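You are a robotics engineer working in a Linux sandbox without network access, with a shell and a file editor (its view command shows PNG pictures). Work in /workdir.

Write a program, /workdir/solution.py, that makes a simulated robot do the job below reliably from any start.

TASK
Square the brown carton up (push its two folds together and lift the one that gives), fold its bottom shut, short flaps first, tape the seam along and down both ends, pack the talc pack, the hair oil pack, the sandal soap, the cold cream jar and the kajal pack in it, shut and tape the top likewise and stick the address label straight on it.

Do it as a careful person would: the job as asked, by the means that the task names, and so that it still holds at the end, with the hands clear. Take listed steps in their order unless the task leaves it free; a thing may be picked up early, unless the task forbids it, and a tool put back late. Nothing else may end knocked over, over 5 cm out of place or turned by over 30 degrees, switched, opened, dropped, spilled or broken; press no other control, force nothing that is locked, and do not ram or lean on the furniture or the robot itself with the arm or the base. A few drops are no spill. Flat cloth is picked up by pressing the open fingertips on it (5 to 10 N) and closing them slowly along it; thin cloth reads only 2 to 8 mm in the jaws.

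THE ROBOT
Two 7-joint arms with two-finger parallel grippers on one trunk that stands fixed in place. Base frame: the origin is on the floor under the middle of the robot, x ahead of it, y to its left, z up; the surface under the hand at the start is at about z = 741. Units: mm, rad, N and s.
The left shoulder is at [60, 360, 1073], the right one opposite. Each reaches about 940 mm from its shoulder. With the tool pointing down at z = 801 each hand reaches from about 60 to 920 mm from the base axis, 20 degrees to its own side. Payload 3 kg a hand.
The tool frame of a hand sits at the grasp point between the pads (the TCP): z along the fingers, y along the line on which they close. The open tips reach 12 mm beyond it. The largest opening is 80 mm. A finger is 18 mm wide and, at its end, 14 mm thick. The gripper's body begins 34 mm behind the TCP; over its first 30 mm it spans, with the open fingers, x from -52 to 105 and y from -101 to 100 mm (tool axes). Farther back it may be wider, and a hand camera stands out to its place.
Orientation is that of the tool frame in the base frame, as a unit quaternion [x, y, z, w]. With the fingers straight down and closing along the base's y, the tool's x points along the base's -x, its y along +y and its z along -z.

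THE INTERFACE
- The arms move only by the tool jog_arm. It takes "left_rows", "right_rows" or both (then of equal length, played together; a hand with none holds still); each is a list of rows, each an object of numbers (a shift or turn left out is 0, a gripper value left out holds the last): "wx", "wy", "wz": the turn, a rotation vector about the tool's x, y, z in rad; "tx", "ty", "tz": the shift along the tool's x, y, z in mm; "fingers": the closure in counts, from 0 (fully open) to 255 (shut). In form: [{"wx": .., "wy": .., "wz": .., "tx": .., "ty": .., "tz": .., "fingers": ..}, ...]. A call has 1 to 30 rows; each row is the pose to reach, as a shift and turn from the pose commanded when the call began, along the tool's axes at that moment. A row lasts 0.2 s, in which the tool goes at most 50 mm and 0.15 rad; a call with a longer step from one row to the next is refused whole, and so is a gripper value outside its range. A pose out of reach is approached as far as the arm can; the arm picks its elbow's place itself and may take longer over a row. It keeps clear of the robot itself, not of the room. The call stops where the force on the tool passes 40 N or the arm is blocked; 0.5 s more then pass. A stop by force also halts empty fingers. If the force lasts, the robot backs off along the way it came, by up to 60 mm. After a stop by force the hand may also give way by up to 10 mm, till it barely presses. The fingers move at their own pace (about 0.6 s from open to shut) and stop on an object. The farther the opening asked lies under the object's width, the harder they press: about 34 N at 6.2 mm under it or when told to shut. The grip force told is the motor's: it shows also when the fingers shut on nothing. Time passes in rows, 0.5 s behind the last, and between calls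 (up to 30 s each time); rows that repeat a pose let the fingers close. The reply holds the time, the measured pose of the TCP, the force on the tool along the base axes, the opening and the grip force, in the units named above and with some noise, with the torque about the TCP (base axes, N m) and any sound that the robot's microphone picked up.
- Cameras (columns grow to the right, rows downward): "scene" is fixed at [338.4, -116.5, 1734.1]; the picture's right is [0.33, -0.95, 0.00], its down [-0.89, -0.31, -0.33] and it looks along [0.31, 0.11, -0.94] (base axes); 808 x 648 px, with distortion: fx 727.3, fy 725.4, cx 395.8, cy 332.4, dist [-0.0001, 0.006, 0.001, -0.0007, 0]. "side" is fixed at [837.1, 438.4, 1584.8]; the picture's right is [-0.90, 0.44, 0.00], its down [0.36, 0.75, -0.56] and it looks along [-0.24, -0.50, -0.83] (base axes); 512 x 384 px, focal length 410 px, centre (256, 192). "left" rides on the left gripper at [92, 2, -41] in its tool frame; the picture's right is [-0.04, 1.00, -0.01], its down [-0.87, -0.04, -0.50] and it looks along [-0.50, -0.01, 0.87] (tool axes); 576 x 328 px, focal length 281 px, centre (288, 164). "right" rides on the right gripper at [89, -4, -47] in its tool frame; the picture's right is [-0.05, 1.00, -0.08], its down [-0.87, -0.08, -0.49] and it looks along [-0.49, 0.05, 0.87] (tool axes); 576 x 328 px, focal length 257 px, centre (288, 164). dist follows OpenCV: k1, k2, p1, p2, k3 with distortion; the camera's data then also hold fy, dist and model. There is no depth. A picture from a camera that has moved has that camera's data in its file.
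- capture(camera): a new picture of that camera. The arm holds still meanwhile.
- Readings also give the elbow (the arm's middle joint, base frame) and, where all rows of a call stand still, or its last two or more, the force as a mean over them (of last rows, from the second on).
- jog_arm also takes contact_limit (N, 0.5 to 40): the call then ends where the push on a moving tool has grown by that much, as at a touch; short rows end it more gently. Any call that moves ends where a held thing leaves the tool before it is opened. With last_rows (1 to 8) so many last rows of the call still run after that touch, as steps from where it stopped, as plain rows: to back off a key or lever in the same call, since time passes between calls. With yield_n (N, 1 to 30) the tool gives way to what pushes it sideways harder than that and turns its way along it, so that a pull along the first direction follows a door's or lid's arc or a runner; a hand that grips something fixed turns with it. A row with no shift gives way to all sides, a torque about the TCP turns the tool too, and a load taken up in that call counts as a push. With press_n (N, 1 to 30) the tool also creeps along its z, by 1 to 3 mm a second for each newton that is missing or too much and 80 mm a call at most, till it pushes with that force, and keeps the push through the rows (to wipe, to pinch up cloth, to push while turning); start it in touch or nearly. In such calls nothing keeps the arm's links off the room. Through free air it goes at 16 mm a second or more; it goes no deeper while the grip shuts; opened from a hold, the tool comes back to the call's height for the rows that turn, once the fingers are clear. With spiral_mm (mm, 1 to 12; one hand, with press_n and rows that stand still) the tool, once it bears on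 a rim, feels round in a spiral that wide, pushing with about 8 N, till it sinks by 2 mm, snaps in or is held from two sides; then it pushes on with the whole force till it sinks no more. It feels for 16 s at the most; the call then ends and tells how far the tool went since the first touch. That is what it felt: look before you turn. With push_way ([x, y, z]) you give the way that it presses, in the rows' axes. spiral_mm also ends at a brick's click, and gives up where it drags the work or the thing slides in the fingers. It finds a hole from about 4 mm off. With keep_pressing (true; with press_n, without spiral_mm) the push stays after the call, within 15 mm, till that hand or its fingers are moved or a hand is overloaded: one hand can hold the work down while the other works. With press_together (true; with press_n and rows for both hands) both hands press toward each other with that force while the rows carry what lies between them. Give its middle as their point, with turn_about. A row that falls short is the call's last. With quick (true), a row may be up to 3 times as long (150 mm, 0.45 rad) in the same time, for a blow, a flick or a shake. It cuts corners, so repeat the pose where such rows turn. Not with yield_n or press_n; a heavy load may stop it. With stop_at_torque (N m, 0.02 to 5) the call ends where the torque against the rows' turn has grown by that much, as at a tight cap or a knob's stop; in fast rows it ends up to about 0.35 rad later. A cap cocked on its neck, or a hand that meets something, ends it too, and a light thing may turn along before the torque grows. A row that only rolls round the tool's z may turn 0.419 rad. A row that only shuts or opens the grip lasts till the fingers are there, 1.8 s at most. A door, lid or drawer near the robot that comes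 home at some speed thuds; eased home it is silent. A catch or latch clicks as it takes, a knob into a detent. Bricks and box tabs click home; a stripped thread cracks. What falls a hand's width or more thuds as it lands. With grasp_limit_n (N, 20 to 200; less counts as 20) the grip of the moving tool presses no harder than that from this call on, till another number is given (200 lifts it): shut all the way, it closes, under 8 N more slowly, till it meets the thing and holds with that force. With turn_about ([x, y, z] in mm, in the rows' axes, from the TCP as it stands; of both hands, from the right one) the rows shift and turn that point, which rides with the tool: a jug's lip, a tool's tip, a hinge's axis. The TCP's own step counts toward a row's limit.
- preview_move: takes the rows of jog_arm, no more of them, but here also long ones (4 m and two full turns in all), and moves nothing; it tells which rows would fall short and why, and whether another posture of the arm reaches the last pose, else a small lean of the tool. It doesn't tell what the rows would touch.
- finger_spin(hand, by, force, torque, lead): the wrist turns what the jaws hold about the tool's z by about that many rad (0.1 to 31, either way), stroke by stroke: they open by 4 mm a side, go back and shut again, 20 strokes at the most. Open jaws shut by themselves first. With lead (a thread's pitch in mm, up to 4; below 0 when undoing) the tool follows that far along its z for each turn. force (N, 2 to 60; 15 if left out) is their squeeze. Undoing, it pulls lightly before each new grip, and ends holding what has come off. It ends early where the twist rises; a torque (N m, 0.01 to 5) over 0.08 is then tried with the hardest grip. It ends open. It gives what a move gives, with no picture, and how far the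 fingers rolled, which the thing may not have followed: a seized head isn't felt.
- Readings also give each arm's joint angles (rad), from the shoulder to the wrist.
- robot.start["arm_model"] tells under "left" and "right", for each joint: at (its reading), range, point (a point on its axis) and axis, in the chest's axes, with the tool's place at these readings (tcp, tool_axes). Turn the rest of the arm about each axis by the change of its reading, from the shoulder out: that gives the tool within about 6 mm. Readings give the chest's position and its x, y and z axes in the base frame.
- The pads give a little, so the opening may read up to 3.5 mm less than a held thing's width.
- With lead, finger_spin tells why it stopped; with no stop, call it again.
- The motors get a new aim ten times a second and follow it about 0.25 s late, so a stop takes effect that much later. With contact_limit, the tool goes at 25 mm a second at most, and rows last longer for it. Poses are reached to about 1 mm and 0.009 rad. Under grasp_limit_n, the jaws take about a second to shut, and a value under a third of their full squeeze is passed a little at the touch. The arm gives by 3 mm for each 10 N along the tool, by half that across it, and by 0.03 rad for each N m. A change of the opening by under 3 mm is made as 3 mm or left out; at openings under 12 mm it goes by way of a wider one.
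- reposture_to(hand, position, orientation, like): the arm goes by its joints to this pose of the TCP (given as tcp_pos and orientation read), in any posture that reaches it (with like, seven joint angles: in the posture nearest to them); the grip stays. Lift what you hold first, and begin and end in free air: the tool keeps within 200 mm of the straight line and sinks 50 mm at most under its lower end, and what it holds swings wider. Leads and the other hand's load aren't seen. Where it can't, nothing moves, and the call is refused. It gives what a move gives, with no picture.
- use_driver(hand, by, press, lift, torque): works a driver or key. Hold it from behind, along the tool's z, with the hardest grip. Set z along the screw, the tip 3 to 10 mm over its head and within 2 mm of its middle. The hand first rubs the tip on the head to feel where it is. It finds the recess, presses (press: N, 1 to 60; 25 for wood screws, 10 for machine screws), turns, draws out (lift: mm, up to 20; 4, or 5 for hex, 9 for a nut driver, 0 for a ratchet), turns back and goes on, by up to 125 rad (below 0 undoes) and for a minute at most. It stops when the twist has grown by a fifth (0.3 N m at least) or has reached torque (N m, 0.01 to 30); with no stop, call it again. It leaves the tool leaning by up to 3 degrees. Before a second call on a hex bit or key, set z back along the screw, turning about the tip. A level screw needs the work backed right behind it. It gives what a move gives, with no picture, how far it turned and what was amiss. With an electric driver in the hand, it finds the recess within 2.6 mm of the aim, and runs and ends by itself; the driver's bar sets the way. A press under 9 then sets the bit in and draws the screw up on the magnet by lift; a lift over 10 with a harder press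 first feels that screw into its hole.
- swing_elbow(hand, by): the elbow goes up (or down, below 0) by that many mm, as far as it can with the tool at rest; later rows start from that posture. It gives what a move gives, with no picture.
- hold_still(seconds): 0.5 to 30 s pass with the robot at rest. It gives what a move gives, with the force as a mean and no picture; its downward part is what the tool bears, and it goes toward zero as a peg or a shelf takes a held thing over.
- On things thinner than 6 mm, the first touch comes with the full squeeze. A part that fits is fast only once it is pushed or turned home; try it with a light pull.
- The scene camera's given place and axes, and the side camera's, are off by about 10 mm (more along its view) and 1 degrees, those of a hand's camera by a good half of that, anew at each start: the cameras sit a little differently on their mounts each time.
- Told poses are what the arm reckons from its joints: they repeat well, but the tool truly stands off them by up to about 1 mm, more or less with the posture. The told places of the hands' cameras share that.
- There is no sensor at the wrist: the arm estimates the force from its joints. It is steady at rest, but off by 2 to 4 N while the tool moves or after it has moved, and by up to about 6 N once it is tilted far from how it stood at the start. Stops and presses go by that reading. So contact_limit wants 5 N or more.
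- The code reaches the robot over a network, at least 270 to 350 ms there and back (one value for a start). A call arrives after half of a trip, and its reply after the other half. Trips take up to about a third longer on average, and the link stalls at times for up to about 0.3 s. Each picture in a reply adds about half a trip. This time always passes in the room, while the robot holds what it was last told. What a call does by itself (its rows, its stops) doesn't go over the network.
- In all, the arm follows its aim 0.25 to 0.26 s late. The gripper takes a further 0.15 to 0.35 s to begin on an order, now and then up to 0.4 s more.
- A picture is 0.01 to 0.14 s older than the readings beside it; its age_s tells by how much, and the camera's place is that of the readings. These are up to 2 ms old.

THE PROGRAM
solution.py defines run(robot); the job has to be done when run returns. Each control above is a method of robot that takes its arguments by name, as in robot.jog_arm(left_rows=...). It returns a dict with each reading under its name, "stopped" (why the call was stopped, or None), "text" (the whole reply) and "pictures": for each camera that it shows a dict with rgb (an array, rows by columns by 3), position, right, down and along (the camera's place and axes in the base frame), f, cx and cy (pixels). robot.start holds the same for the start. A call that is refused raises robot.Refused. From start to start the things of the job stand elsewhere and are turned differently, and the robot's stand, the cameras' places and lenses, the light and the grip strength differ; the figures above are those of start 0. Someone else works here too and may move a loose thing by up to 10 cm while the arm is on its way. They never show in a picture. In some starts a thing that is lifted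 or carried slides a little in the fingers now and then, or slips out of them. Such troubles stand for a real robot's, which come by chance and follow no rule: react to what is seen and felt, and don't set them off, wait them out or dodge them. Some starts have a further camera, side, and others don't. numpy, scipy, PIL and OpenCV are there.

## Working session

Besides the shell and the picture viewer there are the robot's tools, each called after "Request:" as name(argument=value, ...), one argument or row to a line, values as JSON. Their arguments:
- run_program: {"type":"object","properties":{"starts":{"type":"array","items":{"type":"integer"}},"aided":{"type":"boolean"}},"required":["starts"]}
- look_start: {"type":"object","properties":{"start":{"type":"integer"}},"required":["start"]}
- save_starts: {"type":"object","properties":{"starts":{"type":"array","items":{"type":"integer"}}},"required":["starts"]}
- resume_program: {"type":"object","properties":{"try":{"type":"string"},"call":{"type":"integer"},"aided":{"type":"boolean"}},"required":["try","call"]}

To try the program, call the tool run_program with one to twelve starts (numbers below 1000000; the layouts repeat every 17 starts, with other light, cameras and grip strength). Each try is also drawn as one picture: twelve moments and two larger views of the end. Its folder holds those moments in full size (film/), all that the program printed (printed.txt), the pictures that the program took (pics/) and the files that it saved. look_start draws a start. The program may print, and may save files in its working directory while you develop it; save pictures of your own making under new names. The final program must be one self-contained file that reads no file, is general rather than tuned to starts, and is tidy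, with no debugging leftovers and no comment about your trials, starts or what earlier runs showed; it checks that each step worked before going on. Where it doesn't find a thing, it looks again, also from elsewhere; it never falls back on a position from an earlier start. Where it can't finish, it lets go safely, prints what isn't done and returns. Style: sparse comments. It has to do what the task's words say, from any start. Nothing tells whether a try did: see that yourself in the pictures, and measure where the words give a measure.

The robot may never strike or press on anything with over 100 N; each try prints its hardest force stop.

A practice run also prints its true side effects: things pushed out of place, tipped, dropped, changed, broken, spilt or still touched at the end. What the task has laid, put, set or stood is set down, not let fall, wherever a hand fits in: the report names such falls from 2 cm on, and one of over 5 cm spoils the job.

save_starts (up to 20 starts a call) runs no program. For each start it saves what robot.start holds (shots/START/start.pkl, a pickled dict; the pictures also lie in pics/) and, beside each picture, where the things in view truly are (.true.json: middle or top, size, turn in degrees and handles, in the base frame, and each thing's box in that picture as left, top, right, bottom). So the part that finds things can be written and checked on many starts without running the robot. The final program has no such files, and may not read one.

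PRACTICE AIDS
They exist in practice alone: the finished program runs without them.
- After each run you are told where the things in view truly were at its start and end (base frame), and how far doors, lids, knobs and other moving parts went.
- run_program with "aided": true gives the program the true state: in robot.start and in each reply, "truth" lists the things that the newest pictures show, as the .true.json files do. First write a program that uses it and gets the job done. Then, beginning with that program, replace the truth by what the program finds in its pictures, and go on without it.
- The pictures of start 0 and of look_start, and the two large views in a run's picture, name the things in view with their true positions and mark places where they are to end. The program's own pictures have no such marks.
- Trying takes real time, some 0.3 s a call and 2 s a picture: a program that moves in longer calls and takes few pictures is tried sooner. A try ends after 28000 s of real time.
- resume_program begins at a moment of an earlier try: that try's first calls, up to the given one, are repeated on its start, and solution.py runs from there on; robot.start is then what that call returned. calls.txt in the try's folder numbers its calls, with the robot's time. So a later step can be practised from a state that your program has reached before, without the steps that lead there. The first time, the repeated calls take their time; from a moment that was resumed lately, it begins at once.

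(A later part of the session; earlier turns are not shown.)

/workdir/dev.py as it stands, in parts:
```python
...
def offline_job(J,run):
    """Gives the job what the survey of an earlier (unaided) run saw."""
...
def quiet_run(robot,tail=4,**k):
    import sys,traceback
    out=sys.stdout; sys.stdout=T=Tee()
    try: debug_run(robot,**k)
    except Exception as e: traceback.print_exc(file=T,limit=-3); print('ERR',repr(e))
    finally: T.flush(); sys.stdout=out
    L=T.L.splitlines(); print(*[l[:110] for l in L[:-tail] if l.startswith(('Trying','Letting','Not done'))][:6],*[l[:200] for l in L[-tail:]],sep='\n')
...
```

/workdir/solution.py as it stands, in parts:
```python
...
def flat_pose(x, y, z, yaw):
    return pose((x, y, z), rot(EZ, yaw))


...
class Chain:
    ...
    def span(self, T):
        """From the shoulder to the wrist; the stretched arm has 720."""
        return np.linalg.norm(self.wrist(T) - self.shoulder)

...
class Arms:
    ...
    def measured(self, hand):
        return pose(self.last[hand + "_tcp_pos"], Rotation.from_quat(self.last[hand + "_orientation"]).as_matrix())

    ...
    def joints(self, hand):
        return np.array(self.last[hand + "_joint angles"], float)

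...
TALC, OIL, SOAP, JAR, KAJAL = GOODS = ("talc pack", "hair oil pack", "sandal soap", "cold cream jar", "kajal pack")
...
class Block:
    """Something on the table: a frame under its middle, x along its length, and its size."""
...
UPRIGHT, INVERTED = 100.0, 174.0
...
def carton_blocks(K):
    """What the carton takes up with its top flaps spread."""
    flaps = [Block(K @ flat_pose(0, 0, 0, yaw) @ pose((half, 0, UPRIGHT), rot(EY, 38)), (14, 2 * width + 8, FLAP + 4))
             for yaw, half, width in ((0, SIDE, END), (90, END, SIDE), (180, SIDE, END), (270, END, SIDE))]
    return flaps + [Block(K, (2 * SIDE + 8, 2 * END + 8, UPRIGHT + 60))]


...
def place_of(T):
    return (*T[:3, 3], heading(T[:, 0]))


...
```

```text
truly, at the start (base frame, mm): brown carton middle [700.0, -268.0, 750.0], turned -95.0 degrees; talc pack middle [660.0, 11.0, 762.0], turned -129.0 degrees; brown carton inside top [658.0, -264.0, 827.0], turned -95.0 degrees; hair oil pack middle [567.0, -2.0, 765.0], turned 84.0 degrees; sandal soap middle [558.0, 145.0, 761.0], turned -151.0 degrees; cold cream jar middle [703.0, 192.0, 767.0], turned -105.0 degrees; kajal pack middle [803.0, -15.0, 758.0], turned 118.0 degrees; address label middle [795.0, 130.0, 823.0], turned -86.0 degrees; label feeder middle [821.0, 132.0, 786.0], turned -86.0 degrees; brown carton left bottom flap middle [621.0, -225.0, 756.0], turned to 0.0 degrees (shut 90.0, open 0.0); brown carton front bottom flap middle [614.0, -260.0, 750.0], turned to 0.0 degrees (shut 90.0, open 0.0); brown carton back bottom flap middle [600.0, -409.0, 759.0], turned to 0.0 degrees (shut 90.0, open 0.0); brown carton right bottom flap middle [601.0, -445.0, 753.0], turned to -0.0 degrees (shut 90.0, open 0.0); brown carton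 left wall middle [703.0, -233.0, 756.0], turned to 2.0 degrees (shut 90.0, open 0.0); brown carton back wall middle [686.0, -417.0, 759.0], turned to 178.0 degrees (shut 90.0, open 0.0); brown carton right wall middle [683.0, -452.0, 753.0], turned to 2.0 degrees (shut 90.0, open 0.0)
truly, at the end (base frame, mm): brown carton middle [656.0, -164.0, 798.0], turned -9.0 degrees; talc pack middle [715.0, -252.0, 770.0], turned -101.0 degrees; brown carton inside top [644.0, -240.0, 756.0], turned -9.0 degrees; hair oil pack middle [577.0, -221.0, 772.0], turned -102.0 degrees; sandal soap middle [644.0, -231.0, 765.0], turned -100.0 degrees; cold cream jar middle [640.0, -227.0, 796.0], turned -46.0 degrees; kajal pack middle [704.0, -246.0, 793.0], turned -101.0 degrees; address label middle [650.0, -208.0, 848.0], turned -99.0 degrees; brown carton back top flap middle [639.0, -279.0, 846.0], turned to 90.2 degrees (shut 90.0, open 0.0); brown carton left top flap middle [572.0, -229.0, 842.0], turned to 89.9 degrees (shut 90.0, open 0.0); brown carton back wall middle [633.0, -316.0, 798.0], turned to 90.2 degrees (shut 90.0, open 0.0); brown carton left wall middle [534.0, -223.0, 798.0], turned to 89.8 degrees (shut 90.0, open 0.0)
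truly, parts that move: brown carton left bottom flap turns from 90 (shut) to 0 (open) degrees: 0 at the start, 0 to 101.9 on the way, 89.7 at the end; brown carton front bottom flap turns from 90 (shut) to 0 (open) degrees: 0 at the start, 0 to 90.3 on the way, 90 at the end; brown carton back bottom flap turns from 90 (shut) to 0 (open) degrees: 0 at the start, 0 to 90.3 on the way, 90 at the end; brown carton right bottom flap turns from 90 (shut) to 0 (open) degrees: -0 at the start, -0 to 103.9 on the way, 89.7 at the end; brown carton left wall turns from 90 (shut) to 0 (open) degrees: 2 at the start, 2 to 98.7 on the way, 89.8 at the end; brown carton back wall turns from 90 (shut) to 0 (open) degrees: 178 at the start, 47.7 to 178 on the way, 90.2 at the end; brown carton right wall turns from 90 (shut) to 0 (open) degrees: 2 at the start, 2 to 132.3 on the way, 89.8 at the end; brown carton left top flap turns from 90 (shut) to 0 (open) degrees: 0 at the start, -34.6 to 103.5 on the way, 89.9 at the end
The parcel is packed, taped and labelled.

start 553: the program ran to its end; ended at 1792 s after 787 calls; force stops 0; side effects: none; picture: runs/130_start553/film.png
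truly, at the start (base frame, mm): brown carton middle [776.0, -249.0, 747.0], turned -113.0 degrees; talc pack middle [752.0, 20.0, 760.0], turned 51.0 degrees; brown carton inside top [737.0, -232.0, 824.0], turned -113.0 degrees; hair oil pack middle [631.0, 12.0, 763.0], turned 12.0 degrees; sandal soap middle [868.0, -15.0, 758.0], turned -178.0 degrees; cold cream jar middle [755.0, -89.0, 763.0], turned 119.0 degrees; kajal pack middle [729.0, 224.0, 755.0], turned 92.0 degrees; address label middle [868.0, 95.0, 820.0], turned -69.0 degrees; brown carton back bottom flap middle [638.0, -354.0, 756.0], turned to 0.0 degrees (shut 90.0, open 0.0); brown carton right bottom flap middle [628.0, -388.0, 750.0], turned to -0.0 degrees (shut 90.0, open 0.0); brown carton back wall middle [718.0, -387.0, 756.0], turned to 178.0 degrees (shut 90.0, open 0.0); brown carton front bottom flap middle [696.0, -215.0, 747.0], turned to 0.0 degrees (shut 90.0, open 0.0); brown carton right wall middle [704.0, -420.0, 750.0], turned to 2.0 degrees (shut 90.0, open 0.0); brown carton left bottom flap middle [713.0, -184.0, 754.0], turned to 0.0 degrees (shut 90.0, open 0.0); brown carton left wall middle [789.0, -216.0, 754.0], turned to 2.0 degrees (shut 90.0, open 0.0); brown carton back top flap middle [797.0, -420.0, 756.0], turned to 0.0 degrees (shut 90.0, open 0.0)
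truly, at the end (base frame, mm): brown carton middle [655.0, -162.0, 795.0], turned -9.0 degrees; talc pack middle [714.0, -248.0, 767.0], turned 80.0 degrees; brown carton inside top [643.0, -238.0, 753.0], turned -9.0 degrees; hair oil pack middle [575.0, -216.0, 770.0], turned 79.0 degrees; sandal soap middle [636.0, -229.0, 762.0], turned 80.0 degrees; cold cream jar middle [635.0, -226.0, 793.0], turned 159.0 degrees; address label middle [648.0, -208.0, 845.0], turned -99.0 degrees; brown carton back top flap middle [638.0, -277.0, 843.0], turned to 90.2 degrees (shut 90.0, open 0.0); brown carton back wall middle [632.0, -314.0, 795.0], turned to 90.6 degrees (shut 90.0, open 0.0); brown carton left top flap middle [571.0, -226.0, 840.0], turned to 89.9 degrees (shut 90.0, open 0.0); brown carton left wall middle [533.0, -221.0, 795.0], turned to 89.4 degrees (shut 90.0, open 0.0)
truly, parts that move: brown carton back bottom flap turns from 90 (shut) to 0 (open) degrees: 0 at the start, 0 to 90.3 on the way, 90 at the end; brown carton right bottom flap turns from 90 (shut) to 0 (open) degrees: -0 at the start, -0 to 102.1 on the way, 89.7 at the end; brown carton back wall turns from 90 (shut) to 0 (open) degrees: 178 at the start, 48 to 178 on the way, 90.6 at the end; brown carton front bottom flap turns from 90 (shut) to 0 (open) degrees: 0 at the start, 0 to 90.3 on the way, 90 at the end; brown carton right wall turns from 90 (shut) to 0 (open) degrees: 2 at the start, 2 to 132 on the way, 89.4 at the end; brown carton left bottom flap turns from 90 (shut) to 0 (open) degrees: 0 at the start, 0 to 99.7 on the way, 89.7 at the end; brown carton left wall turns from 90 (shut) to 0 (open) degrees: 2 at the start, 2 to 102.1 on the way, 89.4 at the end; brown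 carton back top flap turns from 90 (shut) to 0 (open) degrees: 0 at the start, -43.4 to 90.3 on the way, 90.2 at the end
Trying to tape the bottom: what the right hand held has slipped out.
Trying to pack the sandal soap: the left hand has missed its hold.
Trying to pack the sandal soap: what the right hand held has slipped out.
The parcel is packed, taped and labelled.

start 554: the program ran to its end; ended at 1585 s after 681 calls; force stops 0; side effects: none; picture: runs/130_start554/film.png
truly, at the start (base frame, mm): brown carton middle [721.0, -199.0, 744.0], turned -64.0 degrees; talc pack middle [601.0, 55.0, 757.0], turned 178.0 degrees; brown carton inside top [683.0, -218.0, 820.0], turned -64.0 degrees; hair oil pack middle [744.0, 24.0, 760.0], turned -99.0 degrees; sandal soap middle [639.0, -43.0, 755.0], turned -102.0 degrees; cold cream jar middle [717.0, 139.0, 759.0], turned -98.0 degrees; kajal pack middle [878.0, 26.0, 752.0], turned -158.0 degrees; address label middle [817.0, 159.0, 817.0], turned -75.0 degrees; brown carton front bottom flap middle [643.0, -237.0, 744.0], turned to 0.0 degrees (shut 90.0, open 0.0); brown carton back bottom flap middle [707.0, -372.0, 753.0], turned to 0.0 degrees (shut 90.0, open 0.0); brown carton left bottom flap middle [631.0, -203.0, 750.0], turned to 0.0 degrees (shut 90.0, open 0.0); label feeder middle [842.0, 166.0, 779.0], turned -75.0 degrees; brown carton left wall middle [706.0, -168.0, 750.0], turned to 2.0 degrees (shut 90.0, open 0.0); brown carton back wall middle [785.0, -335.0, 753.0], turned to 178.0 degrees (shut 90.0, open 0.0); brown carton left top flap middle [780.0, -132.0, 750.0], turned to 0.0 degrees (shut 90.0, open 0.0); brown carton front top flap middle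 [799.0, -162.0, 744.0], turned to 0.0 degrees (shut 90.0, open 0.0)
truly, at the end (base frame, mm): brown carton middle [653.0, -164.0, 792.0], turned -8.0 degrees; brown carton inside top [642.0, -240.0, 750.0], turned -8.0 degrees; hair oil pack middle [574.0, -217.0, 767.0], turned -100.0 degrees; kajal pack middle [700.0, -248.0, 789.0], turned -100.0 degrees; address label middle [647.0, -208.0, 842.0], turned -98.0 degrees; brown carton back top flap middle [637.0, -279.0, 840.0], turned to 90.2 degrees (shut 90.0, open 0.0); brown carton left top flap middle [569.0, -230.0, 836.0], turned to 89.9 degrees (shut 90.0, open 0.0); brown carton back wall middle [631.0, -316.0, 792.0], turned to 90.3 degrees (shut 90.0, open 0.0); brown carton left wall middle [532.0, -224.0, 792.0], turned to 89.7 degrees (shut 90.0, open 0.0)
truly, parts that move: brown carton front bottom flap turns from 90 (shut) to 0 (open) degrees: 0 at the start, 0 to 90.3 on the way, 90 at the end; brown carton back bottom flap turns from 90 (shut) to 0 (open) degrees: 0 at the start, 0 to 90.3 on the way, 90 at the end; brown carton left bottom flap turns from 90 (shut) to 0 (open) degrees: 0 at the start, 0 to 102.2 on the way, 89.7 at the end; brown carton left wall turns from 90 (shut) to 0 (open) degrees: 2 at the start, 2 to 132 on the way, 89.7 at the end; brown carton back wall turns from 90 (shut) to 0 (open) degrees: 178 at the start, 48 to 178 on the way, 90.3 at the end; brown carton left top flap turns from 90 (shut) to 0 (open) degrees: 0 at the start, -34.2 to 103.4 on the way, 89.9 at the end; brown carton front top flap turns from 90 (shut) to 0 (open) degrees: 0 at the start, -35.1 to 90.3 on the way, 90.2 at the end; brown carton right bottom flap turns from 90 (shut) to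 0 (open) degrees: -0 at the start, -0 to 104.4 on the way, 89.7 at the end
Trying to pack the cold cream jar: what the right hand held has slipped out.
The parcel is packed, taped and labelled.

start 555: the program ran to its end; ended at 1555 s after 687 calls; force stops 0; side effects: none; picture: runs/130_start555/film.png
truly, at the start (base frame, mm): brown carton middle [766.0, -186.0, 735.0], turned -102.0 degrees; talc pack middle [652.0, 193.0, 749.0], turned -105.0 degrees; brown carton inside top [724.0, -178.0, 812.0], turned -102.0 degrees; hair oil pack middle [638.0, 47.0, 752.0], turned -121.0 degrees; sandal soap middle [746.0, 90.0, 748.0], turned -70.0 degrees; cold cream jar middle [760.0, 238.0, 751.0], turned 52.0 degrees; kajal pack middle [826.0, 2.0, 744.0], turned -104.0 degrees; address label middle [865.0, 155.0, 809.0], turned -71.0 degrees; brown carton back bottom flap middle [650.0, -315.0, 745.0], turned to 0.0 degrees (shut 90.0, open 0.0); brown carton right bottom flap middle [647.0, -351.0, 738.0], turned to -0.0 degrees (shut 90.0, open 0.0); brown carton front bottom flap middle [681.0, -169.0, 735.0], turned to 0.0 degrees (shut 90.0, open 0.0); brown carton back wall middle [735.0, -333.0, 745.0], turned to 178.0 degrees (shut 90.0, open 0.0); brown carton left bottom flap middle [692.0, -135.0, 742.0], turned to 0.0 degrees (shut 90.0, open 0.0); brown carton left wall middle [773.0, -152.0, 742.0], turned to 2.0 degrees (shut 90.0, open 0.0); label feeder middle [890.0, 163.0, 771.0], turned -71.0 degrees; brown carton back top flap middle [819.0, -351.0, 745.0], turned to 0.0 degrees (shut 90.0, open 0.0)
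truly, at the end (base frame, mm): brown carton middle [656.0, -164.0, 784.0], turned -9.0 degrees; talc pack middle [717.0, -250.0, 757.0], turned -101.0 degrees; brown carton inside top [644.0, -240.0, 742.0], turned -9.0 degrees; hair oil pack middle [574.0, -217.0, 760.0], turned -100.0 degrees; sandal soap middle [640.0, -232.0, 751.0], turned -101.0 degrees; cold cream jar middle [639.0, -228.0, 783.0], turned 109.0 degrees; kajal pack middle [702.0, -247.0, 782.0], turned 79.0 degrees; address label middle [650.0, -210.0, 834.0], turned -98.0 degrees; brown carton back top flap middle [639.0, -278.0, 832.0], turned to 90.2 degrees (shut 90.0, open 0.0); brown carton left top flap middle [572.0, -229.0, 828.0], turned to 89.9 degrees (shut 90.0, open 0.0); brown carton back wall middle [633.0, -316.0, 784.0], turned to 90.2 degrees (shut 90.0, open 0.0); brown carton left wall middle [534.0, -223.0, 784.0], turned to 89.8 degrees (shut 90.0, open 0.0); red tape gun middle [704.0, -613.0, 763.0], turned -55.0 degrees
truly, parts that move: brown carton back bottom flap turns from 90 (shut) to 0 (open) degrees: 0 at the start, 0 to 90.3 on the way, 90 at the end; brown carton right bottom flap turns from 90 (shut) to 0 (open) degrees: -0 at the start, -0 to 102.7 on the way, 89.7 at the end; brown carton front bottom flap turns from 90 (shut) to 0 (open) degrees: 0 at the start, 0 to 90.3 on the way, 90 at the end; brown carton back wall turns from 90 (shut) to 0 (open) degrees: 178 at the start, 48.1 to 178 on the way, 90.2 at the end; brown carton left bottom flap turns from 90 (shut) to 0 (open) degrees: 0 at the start, 0 to 102.9 on the way, 89.7 at the end; brown carton left wall turns from 90 (shut) to 0 (open) degrees: 2 at the start, 2 to 131.9 on the way,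 89.8 at the end; brown carton back top flap turns from 90 (shut) to 0 (open) degrees: 0 at the start, -44.1 to 90.3 on the way, 90.2 at the end; brown carton left top flap turns from 90 (shut) to 0 (open) degrees: 0 at the start, -34.2 to 103.5 on the way, 89.9 at the end
The parcel is packed, taped and labelled.

start 556: the program ran to its end; ended at 1569 s after 704 calls; force stops 0; side effects: none; picture: runs/130_start556/film.png
truly, at the start (base frame, mm): brown carton middle [722.0, -106.0, 745.0], turned -95.0 degrees; talc pack middle [668.0, 250.0, 758.0], turned -72.0 degrees; brown carton inside top [680.0, -102.0, 822.0], turned -95.0 degrees; hair oil pack middle [639.0, 86.0, 761.0], turned 152.0 degrees; sandal soap middle [910.0, 117.0, 757.0], turned 172.0 degrees; cold cream jar middle [918.0, 341.0, 761.0], turned -66.0 degrees; kajal pack middle [754.0, 139.0, 753.0], turned 89.0 degrees; address label middle [867.0, 222.0, 819.0], turned -87.0 degrees; brown carton back bottom flap middle [623.0, -248.0, 755.0], turned to 0.0 degrees (shut 90.0, open 0.0); brown carton front bottom flap middle [636.0, -98.0, 745.0], turned to 0.0 degrees (shut 90.0, open 0.0); brown carton left bottom flap middle [643.0, -64.0, 752.0], turned to 0.0 degrees (shut 90.0, open 0.0); rack shelf middle [663.0, 950.0, 751.0], turned -92.0 degrees; brown carton back wall middle [709.0, -256.0, 755.0], turned to 178.0 degrees (shut 90.0, open 0.0); brown carton left wall middle [725.0, -71.0, 752.0], turned to 2.0 degrees (shut 90.0, open 0.0); brown carton back top flap middle [795.0, -263.0, 755.0], turned to 0.0 degrees (shut 90.0, open 0.0); rack shelf middle [730.0, 990.0, 751.0], turned -104.0 degrees
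truly, at the end (base frame, mm): brown carton middle [652.0, -164.0, 794.0], turned -8.0 degrees; talc pack middle [710.0, -247.0, 765.0], turned -100.0 degrees; brown carton inside top [641.0, -240.0, 752.0], turned -8.0 degrees; hair oil pack middle [572.0, -215.0, 768.0], turned -100.0 degrees; sandal soap middle [639.0, -230.0, 760.0], turned -100.0 degrees; cold cream jar middle [639.0, -224.0, 790.0], turned -27.0 degrees; kajal pack middle [702.0, -240.0, 789.0], turned 80.0 degrees; address label middle [649.0, -209.0, 844.0], turned -98.0 degrees; brown carton back top flap middle [638.0, -279.0, 842.0], turned to 90.2 degrees (shut 90.0, open 0.0); brown carton left top flap middle [569.0, -229.0, 838.0], turned to 89.9 degrees (shut 90.0, open 0.0); brown carton back wall middle [632.0, -316.0, 794.0], turned to 91.0 degrees (shut 90.0, open 0.0); brown carton left wall middle [532.0, -224.0, 794.0], turned to 89.0 degrees (shut 90.0, open 0.0)
truly, parts that move: brown carton back bottom flap turns from 90 (shut) to 0 (open) degrees: 0 at the start, 0 to 90.3 on the way, 90 at the end; brown carton front bottom flap turns from 90 (shut) to 0 (open) degrees: 0 at the start, 0 to 90.3 on the way, 90 at the end; brown carton left bottom flap turns from 90 (shut) to 0 (open) degrees: 0 at the start, 0 to 103.6 on the way, 89.7 at the end; brown carton back wall turns from 90 (shut) to 0 (open) degrees: 178 at the start, 47.6 to 178 on the way, 91 at the end; brown carton left wall turns from 90 (shut) to 0 (open) degrees: 2 at the start, 2 to 132.4 on the way, 89 at the end; brown carton back top flap turns from 90 (shut) to 0 (open) degrees: 0 at the start, -44.1 to 90.3 on the way, 90.2 at the end; brown carton left top flap turns from 90 (shut) to 0 (open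) degrees: 0 at the start, -34.6 to 102 on the way, 89.9 at the end; brown carton front top flap turns from 90 (shut) to 0 (open) degrees: 0 at the start, -35.2 to 90.3 on the way, 90.2 at the end
The parcel is packed, taped and labelled.

start 557: the program ran to its end; ended at 1608 s after 685 calls; force stops 0; side effects: none; picture: runs/130_start557/film.png
truly, at the start (base frame, mm): brown carton middle [754.0, -189.0, 735.0], turned -78.0 degrees; talc pack middle [846.0, -1.0, 747.0], turned -8.0 degrees; brown carton inside top [713.0, -197.0, 811.0], turned -78.0 degrees; hair oil pack middle [584.0, 14.0, 750.0], turned 125.0 degrees; sandal soap middle [597.0, 115.0, 746.0], turned 62.0 degrees; cold cream jar middle [683.0, 210.0, 751.0], turned -65.0 degrees; kajal pack middle [746.0, -17.0, 742.0], turned -84.0 degrees; address label middle [827.0, 122.0, 808.0], turned -84.0 degrees; brown carton back bottom flap middle [701.0, -353.0, 744.0], turned to 0.0 degrees (shut 90.0, open 0.0); brown carton front bottom flap middle [670.0, -207.0, 735.0], turned to 0.0 degrees (shut 90.0, open 0.0); brown carton left bottom flap middle [666.0, -171.0, 741.0], turned to 0.0 degrees (shut 90.0, open 0.0); brown carton right bottom flap middle [712.0, -387.0, 737.0], turned to -0.0 degrees (shut 90.0, open 0.0); brown carton back wall middle [785.0, -335.0, 744.0], turned to 178.0 degrees (shut 90.0, open 0.0); label feeder middle [853.0, 125.0, 770.0], turned -84.0 degrees; brown carton left wall middle [747.0, -154.0, 741.0], turned to 2.0 degrees (shut 90.0, open 0.0); brown carton right wall middle [792.0, -370.0, 737.0], turned to 2.0 degrees (shut 90.0, open 0.0)
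truly, at the end (base frame, mm): brown carton middle [659.0, -163.0, 783.0], turned -9.0 degrees; talc pack middle [719.0, -240.0, 754.0], turned 80.0 degrees; brown carton inside top [647.0, -239.0, 741.0], turned -9.0 degrees; hair oil pack middle [580.0, -210.0, 757.0], turned -101.0 degrees; sandal soap middle [646.0, -223.0, 749.0], turned 80.0 degrees; cold cream jar middle [640.0, -230.0, 780.0], turned -26.0 degrees; kajal pack middle [707.0, -236.0, 778.0], turned 81.0 degrees; address label middle [655.0, -209.0, 833.0], turned -99.0 degrees; brown carton back top flap middle [643.0, -277.0, 831.0], turned to 90.2 degrees (shut 90.0, open 0.0); brown carton left top flap middle [575.0, -227.0, 827.0], turned to 89.9 degrees (shut 90.0, open 0.0); brown carton back wall middle [636.0, -315.0, 783.0], turned to 90.8 degrees (shut 90.0, open 0.0); brown carton left wall middle [537.0, -221.0, 783.0], turned to 89.2 degrees (shut 90.0, open 0.0); rack shelf middle [531.0, 809.0, 740.0], turned -84.0 degrees
truly, parts that move: brown carton back bottom flap turns from 90 (shut) to 0 (open) degrees: 0 at the start, 0 to 90.3 on the way, 90 at the end; brown carton front bottom flap turns from 90 (shut) to 0 (open) degrees: 0 at the start, 0 to 90.3 on the way, 90 at the end; brown carton left bottom flap turns from 90 (shut) to 0 (open) degrees: 0 at the start, 0 to 101.7 on the way, 89.7 at the end; brown carton right bottom flap turns from 90 (shut) to 0 (open) degrees: -0 at the start, -0 to 103.7 on the way, 89.7 at the end; brown carton back wall turns from 90 (shut) to 0 (open) degrees: 178 at the start, 48.1 to 178 on the way, 90.8 at the end; brown carton left wall turns from 90 (shut) to 0 (open) degrees: 2 at the start, 2 to 101.3 on the way, 89.2 at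 the end; brown carton right wall turns from 90 (shut) to 0 (open) degrees: 2 at the start, 2 to 131.9 on the way, 89.2 at the end; brown carton left top flap turns from 90 (shut) to 0 (open) degrees: 0 at the start, -34.2 to 104.9 on the way, 89.9 at the end
Trying to square the carton up: a move was stopped: stopped in row 9 (right hand): the force on the tool changed by as much as was asked; the commanded pose now lies on the row's line, as far along as the tool got.
The parcel is packed, taped and labelled.

start 558: the program ran to its end; ended at 1788 s after 773 calls; force stops 0; side effects: none; picture: runs/130_start558/film.png
truly, at the start (base frame, mm): brown carton middle [717.0, -241.0, 734.0], turned -99.0 degrees; talc pack middle [871.0, -22.0, 749.0], turned 4.0 degrees; brown carton inside top [675.0, -234.0, 811.0], turned -99.0 degrees; hair oil pack middle [681.0, -21.0, 752.0], turned 75.0 degrees; sandal soap middle [763.0, -20.0, 747.0], turned -100.0 degrees; cold cream jar middle [623.0, 105.0, 750.0], turned -47.0 degrees; kajal pack middle [699.0, 149.0, 743.0], turned 87.0 degrees; address label middle [790.0, 111.0, 808.0], turned -88.0 degrees; brown carton back bottom flap middle [607.0, -375.0, 743.0], turned to 0.0 degrees (shut 90.0, open 0.0); brown carton front bottom flap middle [632.0, -227.0, 734.0], turned to 0.0 degrees (shut 90.0, open 0.0); brown carton left bottom flap middle [641.0, -193.0, 741.0], turned to 0.0 degrees (shut 90.0, open 0.0); brown carton right bottom flap middle [606.0, -410.0, 737.0], turned to -0.0 degrees (shut 90.0, open 0.0); brown carton back wall middle [693.0, -389.0, 743.0], turned to 178.0 degrees (shut 90.0, open 0.0); label feeder middle [816.0, 112.0, 770.0], turned -88.0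 degrees; brown carton left wall middle [723.0, -206.0, 741.0], turned to 2.0 degrees (shut 90.0, open 0.0); brown carton right wall middle [687.0, -423.0, 737.0], turned to 2.0 degrees (shut 90.0, open 0.0)
truly, at the end (base frame, mm): brown carton middle [656.0, -164.0, 782.0], turned -9.0 degrees; talc pack middle [719.0, -250.0, 756.0], turned 79.0 degrees; brown carton inside top [644.0, -240.0, 740.0], turned -9.0 degrees; hair oil pack middle [575.0, -220.0, 759.0], turned 79.0 degrees; sandal soap middle [642.0, -231.0, 763.0], turned -100.0 degrees; kajal pack middle [701.0, -248.0, 782.0], turned 78.0 degrees; address label middle [650.0, -208.0, 832.0], turned -99.0 degrees; brown carton back top flap middle [641.0, -278.0, 830.0], turned to 90.2 degrees (shut 90.0, open 0.0); brown carton left top flap middle [573.0, -228.0, 827.0], turned to 89.9 degrees (shut 90.0, open 0.0); brown carton back wall middle [635.0, -316.0, 782.0], turned to 91.0 degrees (shut 90.0, open 0.0); brown carton left wall middle [535.0, -223.0, 782.0], turned to 89.0 degrees (shut 90.0, open 0.0)
truly, parts that move: brown carton back bottom flap turns from 90 (shut) to 0 (open) degrees: 0 at the start, 0 to 90.3 on the way, 90 at the end; brown carton front bottom flap turns from 90 (shut) to 0 (open) degrees: 0 at the start, 0 to 90.3 on the way, 90 at the end; brown carton left bottom flap turns from 90 (shut) to 0 (open) degrees: 0 at the start, 0 to 101.6 on the way, 89.7 at the end; brown carton right bottom flap turns from 90 (shut) to 0 (open) degrees: -0 at the start, -0 to 103.8 on the way, 89.7 at the end; brown carton back wall turns from 90 (shut) to 0 (open) degrees: 178 at the start, 47.7 to 178 on the way, 91 at the end; brown carton left wall turns from 90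 (shut) to 0 (open) degrees: 2 at the start, 2 to 101.7 on the way, 89 at the end; brown carton right wall turns from 90 (shut) to 0 (open) degrees: 2 at the start, 2 to 132.3 on the way, 89 at the end; brown carton left top flap turns from 90 (shut) to 0 (open) degrees: 0 at the start, -34.2 to 105.3 on the way, 89.9 at the end
Trying to pack the sandal soap: what the right hand held has slipped out.
The parcel is packed, taped and labelled.

start 559: the program ran to its end; ended at 979 s after 435 calls; force stops 0; side effects: none; picture: runs/130_start559/film.png
truly, at the start (base frame, mm): brown carton middle [790.0, -258.0, 749.0], turned -116.0 degrees; talc pack middle [838.0, -14.0, 762.0], turned -93.0 degrees; brown carton inside top [752.0, -240.0, 826.0], turned -116.0 degrees; hair oil pack middle [698.0, -21.0, 765.0], turned 0.0 degrees; sandal soap middle [735.0, 184.0, 760.0], turned 83.0 degrees; cold cream jar middle [642.0, 89.0, 765.0], turned 98.0 degrees; kajal pack middle [659.0, -151.0, 757.0], turned 79.0 degrees; address label middle [865.0, 118.0, 822.0], turned -98.0 degrees; brown carton back bottom flap middle [647.0, -356.0, 758.0], turned to 0.0 degrees (shut 90.0, open 0.0); brown carton right bottom flap middle [635.0, -389.0, 751.0], turned to -0.0 degrees (shut 90.0, open 0.0); label feeder middle [890.0, 114.0, 785.0], turned -98.0 degrees; brown carton front bottom flap middle [713.0, -221.0, 749.0], turned to 0.0 degrees (shut 90.0, open 0.0); brown carton back wall middle [725.0, -393.0, 758.0], turned to 178.0 degrees (shut 90.0, open 0.0); brown carton left bottom flap middle [731.0, -191.0, 755.0], turned to 0.0 degrees (shut 90.0, open 0.0); brown carton left wall middle [806.0, -227.0, 755.0], turned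 to 2.0 degrees (shut 90.0, open 0.0); brown carton back top flap middle [803.0, -431.0, 758.0], turned to 0.0 degrees (shut 90.0, open 0.0)
truly, at the end (base frame, mm): brown carton middle [738.0, -273.0, 797.0], turned -83.0 degrees; talc pack middle [693.0, -55.0, 762.0], turned -94.0 degrees; brown carton inside top [662.0, -282.0, 755.0], turned -83.0 degrees; hair oil pack middle [620.0, 180.0, 765.0], turned 25.0 degrees; sandal soap middle [735.0, 184.0, 760.0], turned 83.0 degrees; cold cream jar middle [642.0, 89.0, 765.0], turned 98.0 degrees; kajal pack middle [740.0, 59.0, 757.0], turned 155.0 degrees; address label middle [865.0, 118.0, 822.0], turned -98.0 degrees; brown carton back top flap middle [564.0, -296.0, 876.0], turned to -35.8 degrees (shut 90.0, open 0.0); brown carton right top flap middle [678.0, -415.0, 873.0], turned to -34.0 degrees (shut 90.0, open 0.0); brown carton back wall middle [586.0, -293.0, 797.0], turned to 90.8 degrees (shut 90.0, open 0.0); brown carton right wall middle [675.0, -394.0, 797.0], turned to 89.2 degrees (shut 90.0, open 0.0); brown carton right bottom flap middle [670.0, -356.0, 753.0], turned to 89.8 degrees (shut 90.0, open 0.0); brown carton back bottom flap middle [624.0, -289.0, 749.0], turned to 90.1 degrees (shut 90.0, open 0.0)
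truly, parts that move: brown carton back bottom flap turns from 90 (shut) to 0 (open) degrees: 0 at the start, 0 to 90.3 on the way, 90.1 at the end; brown carton right bottom flap turns from 90 (shut) to 0 (open) degrees: -0 at the start, -0 to 103.3 on the way, 89.8 at the end; brown carton front bottom flap turns from 90 (shut) to 0 (open) degrees: 0 at the start, 0 to 90.3 on the way, 90.1 at the end; brown carton back wall turns from 90 (shut) to 0 (open) degrees: 178 at the start, 47.9 to 178 on the way, 90.8 at the end; brown carton left bottom flap turns from 90 (shut) to 0 (open) degrees: 0 at the start, 0 to 101.3 on the way, 89.8 at the end; brown carton left wall turns from 90 (shut) to 0 (open) degrees: 2 at the start, 2 to 132.1 on the way, 89.2 at the end; brown carton back top flap turns from 90 (shut) to 0 (open) degrees: 0 at the start, -35.9 to 0.7 on the way, -35.8 at the end; brown carton left top flap turns from 90 (shut) to 0 (open) degrees: 0 at the start, -34.2 to 0 on the way, -29.1 at the end
Trying to pack the talc pack: a move was stopped: stopped in row 9 (left hand): the force on the tool changed by as much as was asked; the commanded pose now lies on the row's line, as far along as the tool got.
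Trying to pack the talc pack: a move was stopped: out of reach.
Trying to pack the talc pack: a move was stopped: out of reach.
Trying to pack the talc pack: a move was stopped: out of reach.
Not done: pack the talc pack; pack the hair oil pack; pack the sandal soap; pack the cold cream jar; pack the kajal pack; raise the long flaps; fold the top shut; tape the top; stick the label on; press the label down; put the tape gun back.

start 560: the program ran to its end; ended at 1578 s after 712 calls; force stops 0; side effects: none; picture: runs/130_start560/film.png
truly, at the start (base frame, mm): brown carton middle [713.0, -111.0, 741.0], turned -94.0 degrees; talc pack middle [845.0, 101.0, 754.0], turned 51.0 degrees; brown carton inside top [671.0, -108.0, 818.0], turned -94.0 degrees; hair oil pack middle [723.0, 94.0, 757.0], turned -94.0 degrees; sandal soap middle [644.0, 115.0, 752.0], turned -86.0 degrees; cold cream jar middle [572.0, 238.0, 757.0], turned 158.0 degrees; kajal pack middle [550.0, 136.0, 749.0], turned -165.0 degrees; address label middle [755.0, 240.0, 815.0], turned -73.0 degrees; brown carton back bottom flap middle [616.0, -254.0, 750.0], turned to 0.0 degrees (shut 90.0, open 0.0); brown carton right bottom flap middle [617.0, -289.0, 744.0], turned to -0.0 degrees (shut 90.0, open 0.0); brown carton front bottom flap middle [627.0, -105.0, 741.0], turned to 0.0 degrees (shut 90.0, open 0.0); brown carton left bottom flap middle [634.0, -70.0, 748.0], turned to 0.0 degrees (shut 90.0, open 0.0); brown carton back wall middle [702.0, -261.0, 750.0], turned to 178.0 degrees (shut 90.0, open 0.0); brown carton right wall middle [699.0, -296.0, 744.0], turned to 2.0 degrees (shut 90.0, open 0.0); brown carton left wall middle [716.0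, -76.0, 748.0], turned to 2.0 degrees (shut 90.0, open 0.0); label feeder middle [780.0, 247.0, 777.0], turned -73.0 degrees
truly, at the end (base frame, mm): brown carton middle [657.0, -164.0, 789.0], turned -9.0 degrees; talc pack middle [716.0, -249.0, 761.0], turned 79.0 degrees; brown carton inside top [645.0, -240.0, 747.0], turned -9.0 degrees; hair oil pack middle [579.0, -220.0, 764.0], turned -100.0 degrees; sandal soap middle [641.0, -232.0, 756.0], turned 81.0 degrees; address label middle [649.0, -208.0, 839.0], turned -99.0 degrees; brown carton back top flap middle [639.0, -278.0, 837.0], turned to 90.2 degrees (shut 90.0, open 0.0); brown carton left top flap middle [572.0, -229.0, 834.0], turned to 89.9 degrees (shut 90.0, open 0.0); brown carton back wall middle [633.0, -316.0, 789.0], turned to 90.2 degrees (shut 90.0, open 0.0); brown carton left wall middle [534.0, -223.0, 789.0], turned to 89.8 degrees (shut 90.0, open 0.0); red tape gun middle [731.0, -471.0, 768.0], turned -37.0 degrees
truly, parts that move: brown carton back bottom flap turns from 90 (shut) to 0 (open) degrees: 0 at the start, 0 to 90.3 on the way, 90 at the end; brown carton right bottom flap turns from 90 (shut) to 0 (open) degrees: -0 at the start, -0 to 103.5 on the way, 89.7 at the end; brown carton front bottom flap turns from 90 (shut) to 0 (open) degrees: 0 at the start, 0 to 90.3 on the way, 90 at the end; brown carton left bottom flap turns from 90 (shut) to 0 (open) degrees: 0 at the start, 0 to 102.4 on the way, 89.7 at the end; brown carton back wall turns from 90 (shut) to 0 (open) degrees: 178 at the start, 47.8 to 178 on the way, 90.2 at the end; brown carton right wall turns from 90 (shut) to 0 (open) degrees: 2 at the start, 2 to 132.2 on the way, 89.8 at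 the end; brown carton left wall turns from 90 (shut) to 0 (open) degrees: 2 at the start, 2 to 101.4 on the way, 89.8 at the end; brown carton left top flap turns from 90 (shut) to 0 (open) degrees: 0 at the start, -33.9 to 102.5 on the way, 89.9 at the end
Trying to pack the cold cream jar: the right hand has missed its hold.
The parcel is packed, taped and labelled.
```

View /workdir/runs/130_start559/film.png

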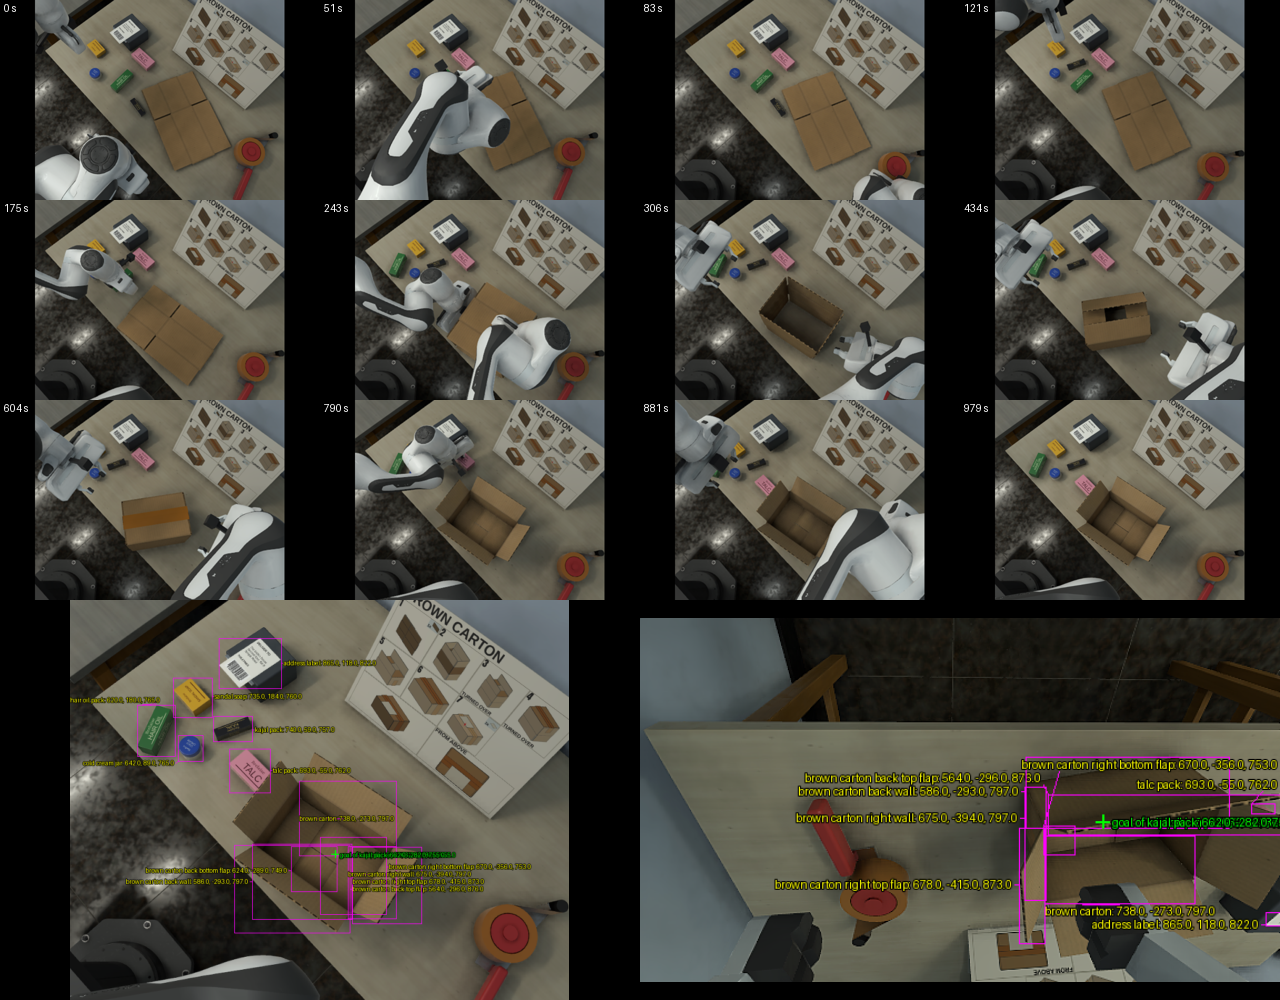

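```bash
cd /workdir; sed -n '345,440p' runs/130_start559/calls.txt | cut -c1-150; ls runs/130_start559/pics | grep png | tail -12
```

```text
345 769.0 s jog_arm
346 769.3 s capture
347 774.6 s jog_arm
348 779.8 s reposture_to
349 782.0 s jog_arm
350 783.6 s jog_arm
351 784.0 s capture
352 786.0 s jog_arm
353 790.5 s jog_arm
354 797.3 s jog_arm
355 799.9 s jog_arm
356 801.9 s jog_arm
357 802.2 s capture
358 804.7 s jog_arm
359 806.9 s jog_arm
360 808.9 s jog_arm
361 809.2 s capture
362 810.8 s jog_arm
363 813.7 s jog_arm
364 815.5 s jog_arm
365 817.5 s jog_arm
366 821.3 s jog_arm
367 824.9 s jog_arm
368 825.2 s capture
369 828.8 s jog_arm
370 829.1 s capture
371 833.5 s jog_arm
372 838.0 s reposture_to
373 839.8 s jog_arm
374 841.6 s jog_arm
375 841.9 s capture
376 843.5 s jog_arm
377 846.1 s jog_arm
378 847.9 s jog_arm
379 849.5 s jog_arm
380 854.7 s jog_arm
381 855.7 s jog_arm
382 858.2 s reposture_to
383 859.2 s jog_arm
384 862.6 s jog_arm
385 864.5 s jog_arm
386 866.1 s jog_arm
387 867.9 s jog_arm
388 869.7 s jog_arm
389 873.3 s jog_arm
390 877.0 s jog_arm
391 877.3 s capture
392 880.9 s jog_arm
393 881.2 s capture
394 885.5 s jog_arm
395 890.1 s reposture_to
396 891.7 s jog_arm
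397 893.8 s jog_arm
398 894.2 s capture
399 895.8 s jog_arm
400 898.4 s jog_arm
401 900.2 s jog_arm
402 901.8 s jog_arm
403 907.0 s jog_arm
404 908.0 s jog_arm
405 910.5 s reposture_to
406 911.6 s jog_arm
407 915.0 s jog_arm
408 916.8 s jog_arm
409 918.2 s jog_arm
410 919.8 s jog_arm
411 921.6 s jog_arm
412 925.2 s jog_arm
413 929.0 s jog_arm
414 929.3 s capture
415 932.9 s jog_arm
416 933.2 s capture
417 937.5 s jog_arm
418 942.1 s reposture_to
419 943.5 s jog_arm
420 945.3 s jog_arm
421 945.6 s capture
422 947.2 s jog_arm
423 950.6 s jog_arm
424 952.4 s jog_arm
425 954.8 s jog_arm
426 960.1 s jog_arm
427 961.1 s jog_arm
428 963.5 s reposture_to
429 964.5 s jog_arm
430 968.0 s jog_arm
431 969.8 s jog_arm
432 971.2 s jog_arm
433 972.9 s jog_arm
434 974.8 s jog_arm
435 978.4 s jog_arm
399_left.png
406_left.png
410_left.png
417_left.png
419_right.png
425_left.png
441_left.png
444_right.png
449_left.png
466_left.png
468_right.png
473_left.png
```

```bash
cd /workdir && cat exp/w537.py; grep -n "def carton_blocks" -A12 src/e_carton.py; grep -n "def see\b" -B22 -A22 src/e_carton.py
```

```text
import sys; sys.path.insert(0,'/workdir')
from dev import *
def run(robot):
    robot=Log(robot,1); J=Job(robot); A=J.arms; A.high=742+315; K=flat_pose(661.3,-280.7,742,6.4); call=A.call
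    def c(n,**k): r=call(n,**k); print(n,A.measured('right')[2,3],A.joints('right')); return r
    A.call=c; J.goods.widen(K); A.call('capture',camera='right')
37:def carton_blocks(K):
38-    """What the carton takes up with its top flaps spread."""
39-    flaps = [Block(K @ flat_pose(0, 0, 0, yaw) @ pose((half, 0, UPRIGHT), rot(EY, 38)), (14, 2 * width + 8, FLAP + 4))
40-             for yaw, half, width in ((0, SIDE, END), (90, END, SIDE), (180, SIDE, END), (270, END, SIDE))]
41-    return flaps + [Block(K, (2 * SIDE + 8, 2 * END + 8, UPRIGHT + 60))]
42-
43-
44-class Carton:
45-    def __init__(self, arms, eyes):
46-        self.arms, self.eyes = arms, eyes
47-        self.K, self.top, self.flaps = None, INVERTED, np.zeros(4)
48-        self.floor = None
49-
55-            if np.linalg.norm(off[:2, 3]) < 12 + 2 * attempt and abs(heading(off[:, 0])) < 4 + attempt:
56-                return
57-            hold = pose((-20, 0, 25), DOWN)
58-            arms.bring("right", [F @ hold, goal @ hold], 80)
59-            arms.go({"right": shifted(F @ hold, 12 * EZ)}, step=30)
60-            arms.move({"right": shifted(F @ hold, -10 * EZ)}, step=3, contact_limit=5)
61-            arms.move({"right": [arms.cmd["right"]] * 7 + [goal @ inv(F) @ arms.cmd["right"]]}, step=8, turn=0.03, press_n=10)
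62-            self.K = goal
63-        raise Failed("the flat carton doesn't slide to where both hands reach it")
64-
65-    def views(self, hands, camera):
66-        """From the hands' own sides, with their cameras above or below, and their wrists not far past the table's end."""
67-        if self.arms.cmd["right"][1, 3] > self.K[1, 3] + 200:
68-            self.arms.rest("right")
69-        distance = np.clip(self.K[1, 3] - self.eyes.rim[:, 0, 1].min() - 190, 90, 190)
70-        likes = {hand: rot(EZ, 8) @ aim((0, -s, -1), camera) for hand, s in SIDES}
71-        return [self.eyes.look(hand, apply(self.K, (0, 0, 0.8 * self.top)), distance, likes[hand]) for hand in hands]
72-
73-    def see_lying(self):
74-        self.K, (angle,) = self.eyes.carton(self.views(HANDS, EZ), self.K, lying_shape, [[a] for a in range(4, 80, 12)], [12])
75-        return angle
76-
77:    def see(self, hands=HANDS, camera=EZ):
78-        self.locate(self.views(hands, camera))
79-
80-    def locate(self, views, hidden=()):
81-        self.K, measures = self.eyes.carton(views, self.K, standing_shape, [(self.top, 0, *self.flaps)], (0, 1.5, 12, 12, 12, 12), hidden)
82-        self.flaps = measures[2:]
83-        self.eyes.fixed["carton"] = carton_blocks(self.K)
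84-
85-    def feel_table(self):
86-        arms, F, floor = self.arms, self.K, {}
87-        arms.bring_both([beside_folds(F, 24), fold_pushers(F, (106, 6), (-115, 146), 25)], 60)
88-        arms.grip("left", 48)
89-        arms.go(beside_folds(F, 11), step=5)
90-        for hand in HANDS:
91-            if not arms.move({hand: beside_folds(F, -8)[hand]}, step=1, contact_limit=6):
92-                raise Failed("the table isn't felt beside the carton")
93-            floor[hand] = arms.cmd[hand][2, 3] - beside_folds(F, 0)[hand][2, 3]
94-            arms.go({hand: shifted(arms.cmd[hand], 2 * EZ)})
95-        self.floor = floor
96-
97-    def square(self, goal, start):
98-        """Pushes the folds together, lifts the right one and leans the walls past square, so that they stay up."""
99-        arms, F = self.arms, self.K @ pose((0, 75 * cos(start) - 75, 0))
```

```bash
cd /workdir && cat >> dev.py <<'EOF'
def tell_goods(J,robot):
    """Prints the planner's moves."""
    G,E,A=J.goods,J.eyes,J.arms
    def told(f):
        def g(n,hand,hold,*p):
            t=E.goods[n]; H=t.T@hold; r=lambda v,k=0:np.round(v,k).tolist()
            print(f.__name__,n,hand,'span',round(A.chain[hand].span(H)),'z',r(H[:3,2],2),'x',r(H[:3,0],2),'from',r(place_of(t.T)),'to',r(place_of(p[-1]))); f(n,hand,hold,*p)
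        return g
    G.draw,G.shift=told(G.draw),told(G.shift)
def packing_state(J,run,K,**goods):
    offline_job(J,run); E=J.eyes; C=J.carton
    for k,p in goods.items():
        n=globals()[k]
        if p: E.goods[n]=Block(flat_pose(*p[:2],E.table,p[2]),E.goods[n].size)
        else: del E.goods[n]
    C.K,C.top,C.flaps=flat_pose(*K[:2],E.table,K[2]),UPRIGHT,np.full(4,-35.); E.fixed['carton']=carton_blocks(C.K)
EOF
cat > exp/t559.py <<'EOF'
import sys; sys.path.insert(0,'/workdir')
from dev import *
def prep(J,robot):
    packing_state(J,'/workdir/runs/130_start559',(662,-282,7),TALC=(693,-55,86),OIL=(620,180,25),KAJAL=(740,59,155)); tell_goods(J,robot)
    call=J.arms.call
    def c(n,**k):
        r=call(n,**k)
        if 'left' in J.arms.taken: print('    ',n,J.arms.measured('left')[:3,3],J.arms.joints('left'))
        return r
    J.arms.call=c; print(J.arms.chain['left'].low,J.arms.chain['left'].high)
def run(robot): quiet_run(robot,24,prep=prep,first=10,last=10,retry=False)
EOF
cp exp/t559.py solution.py
```

```text
(no output)
```

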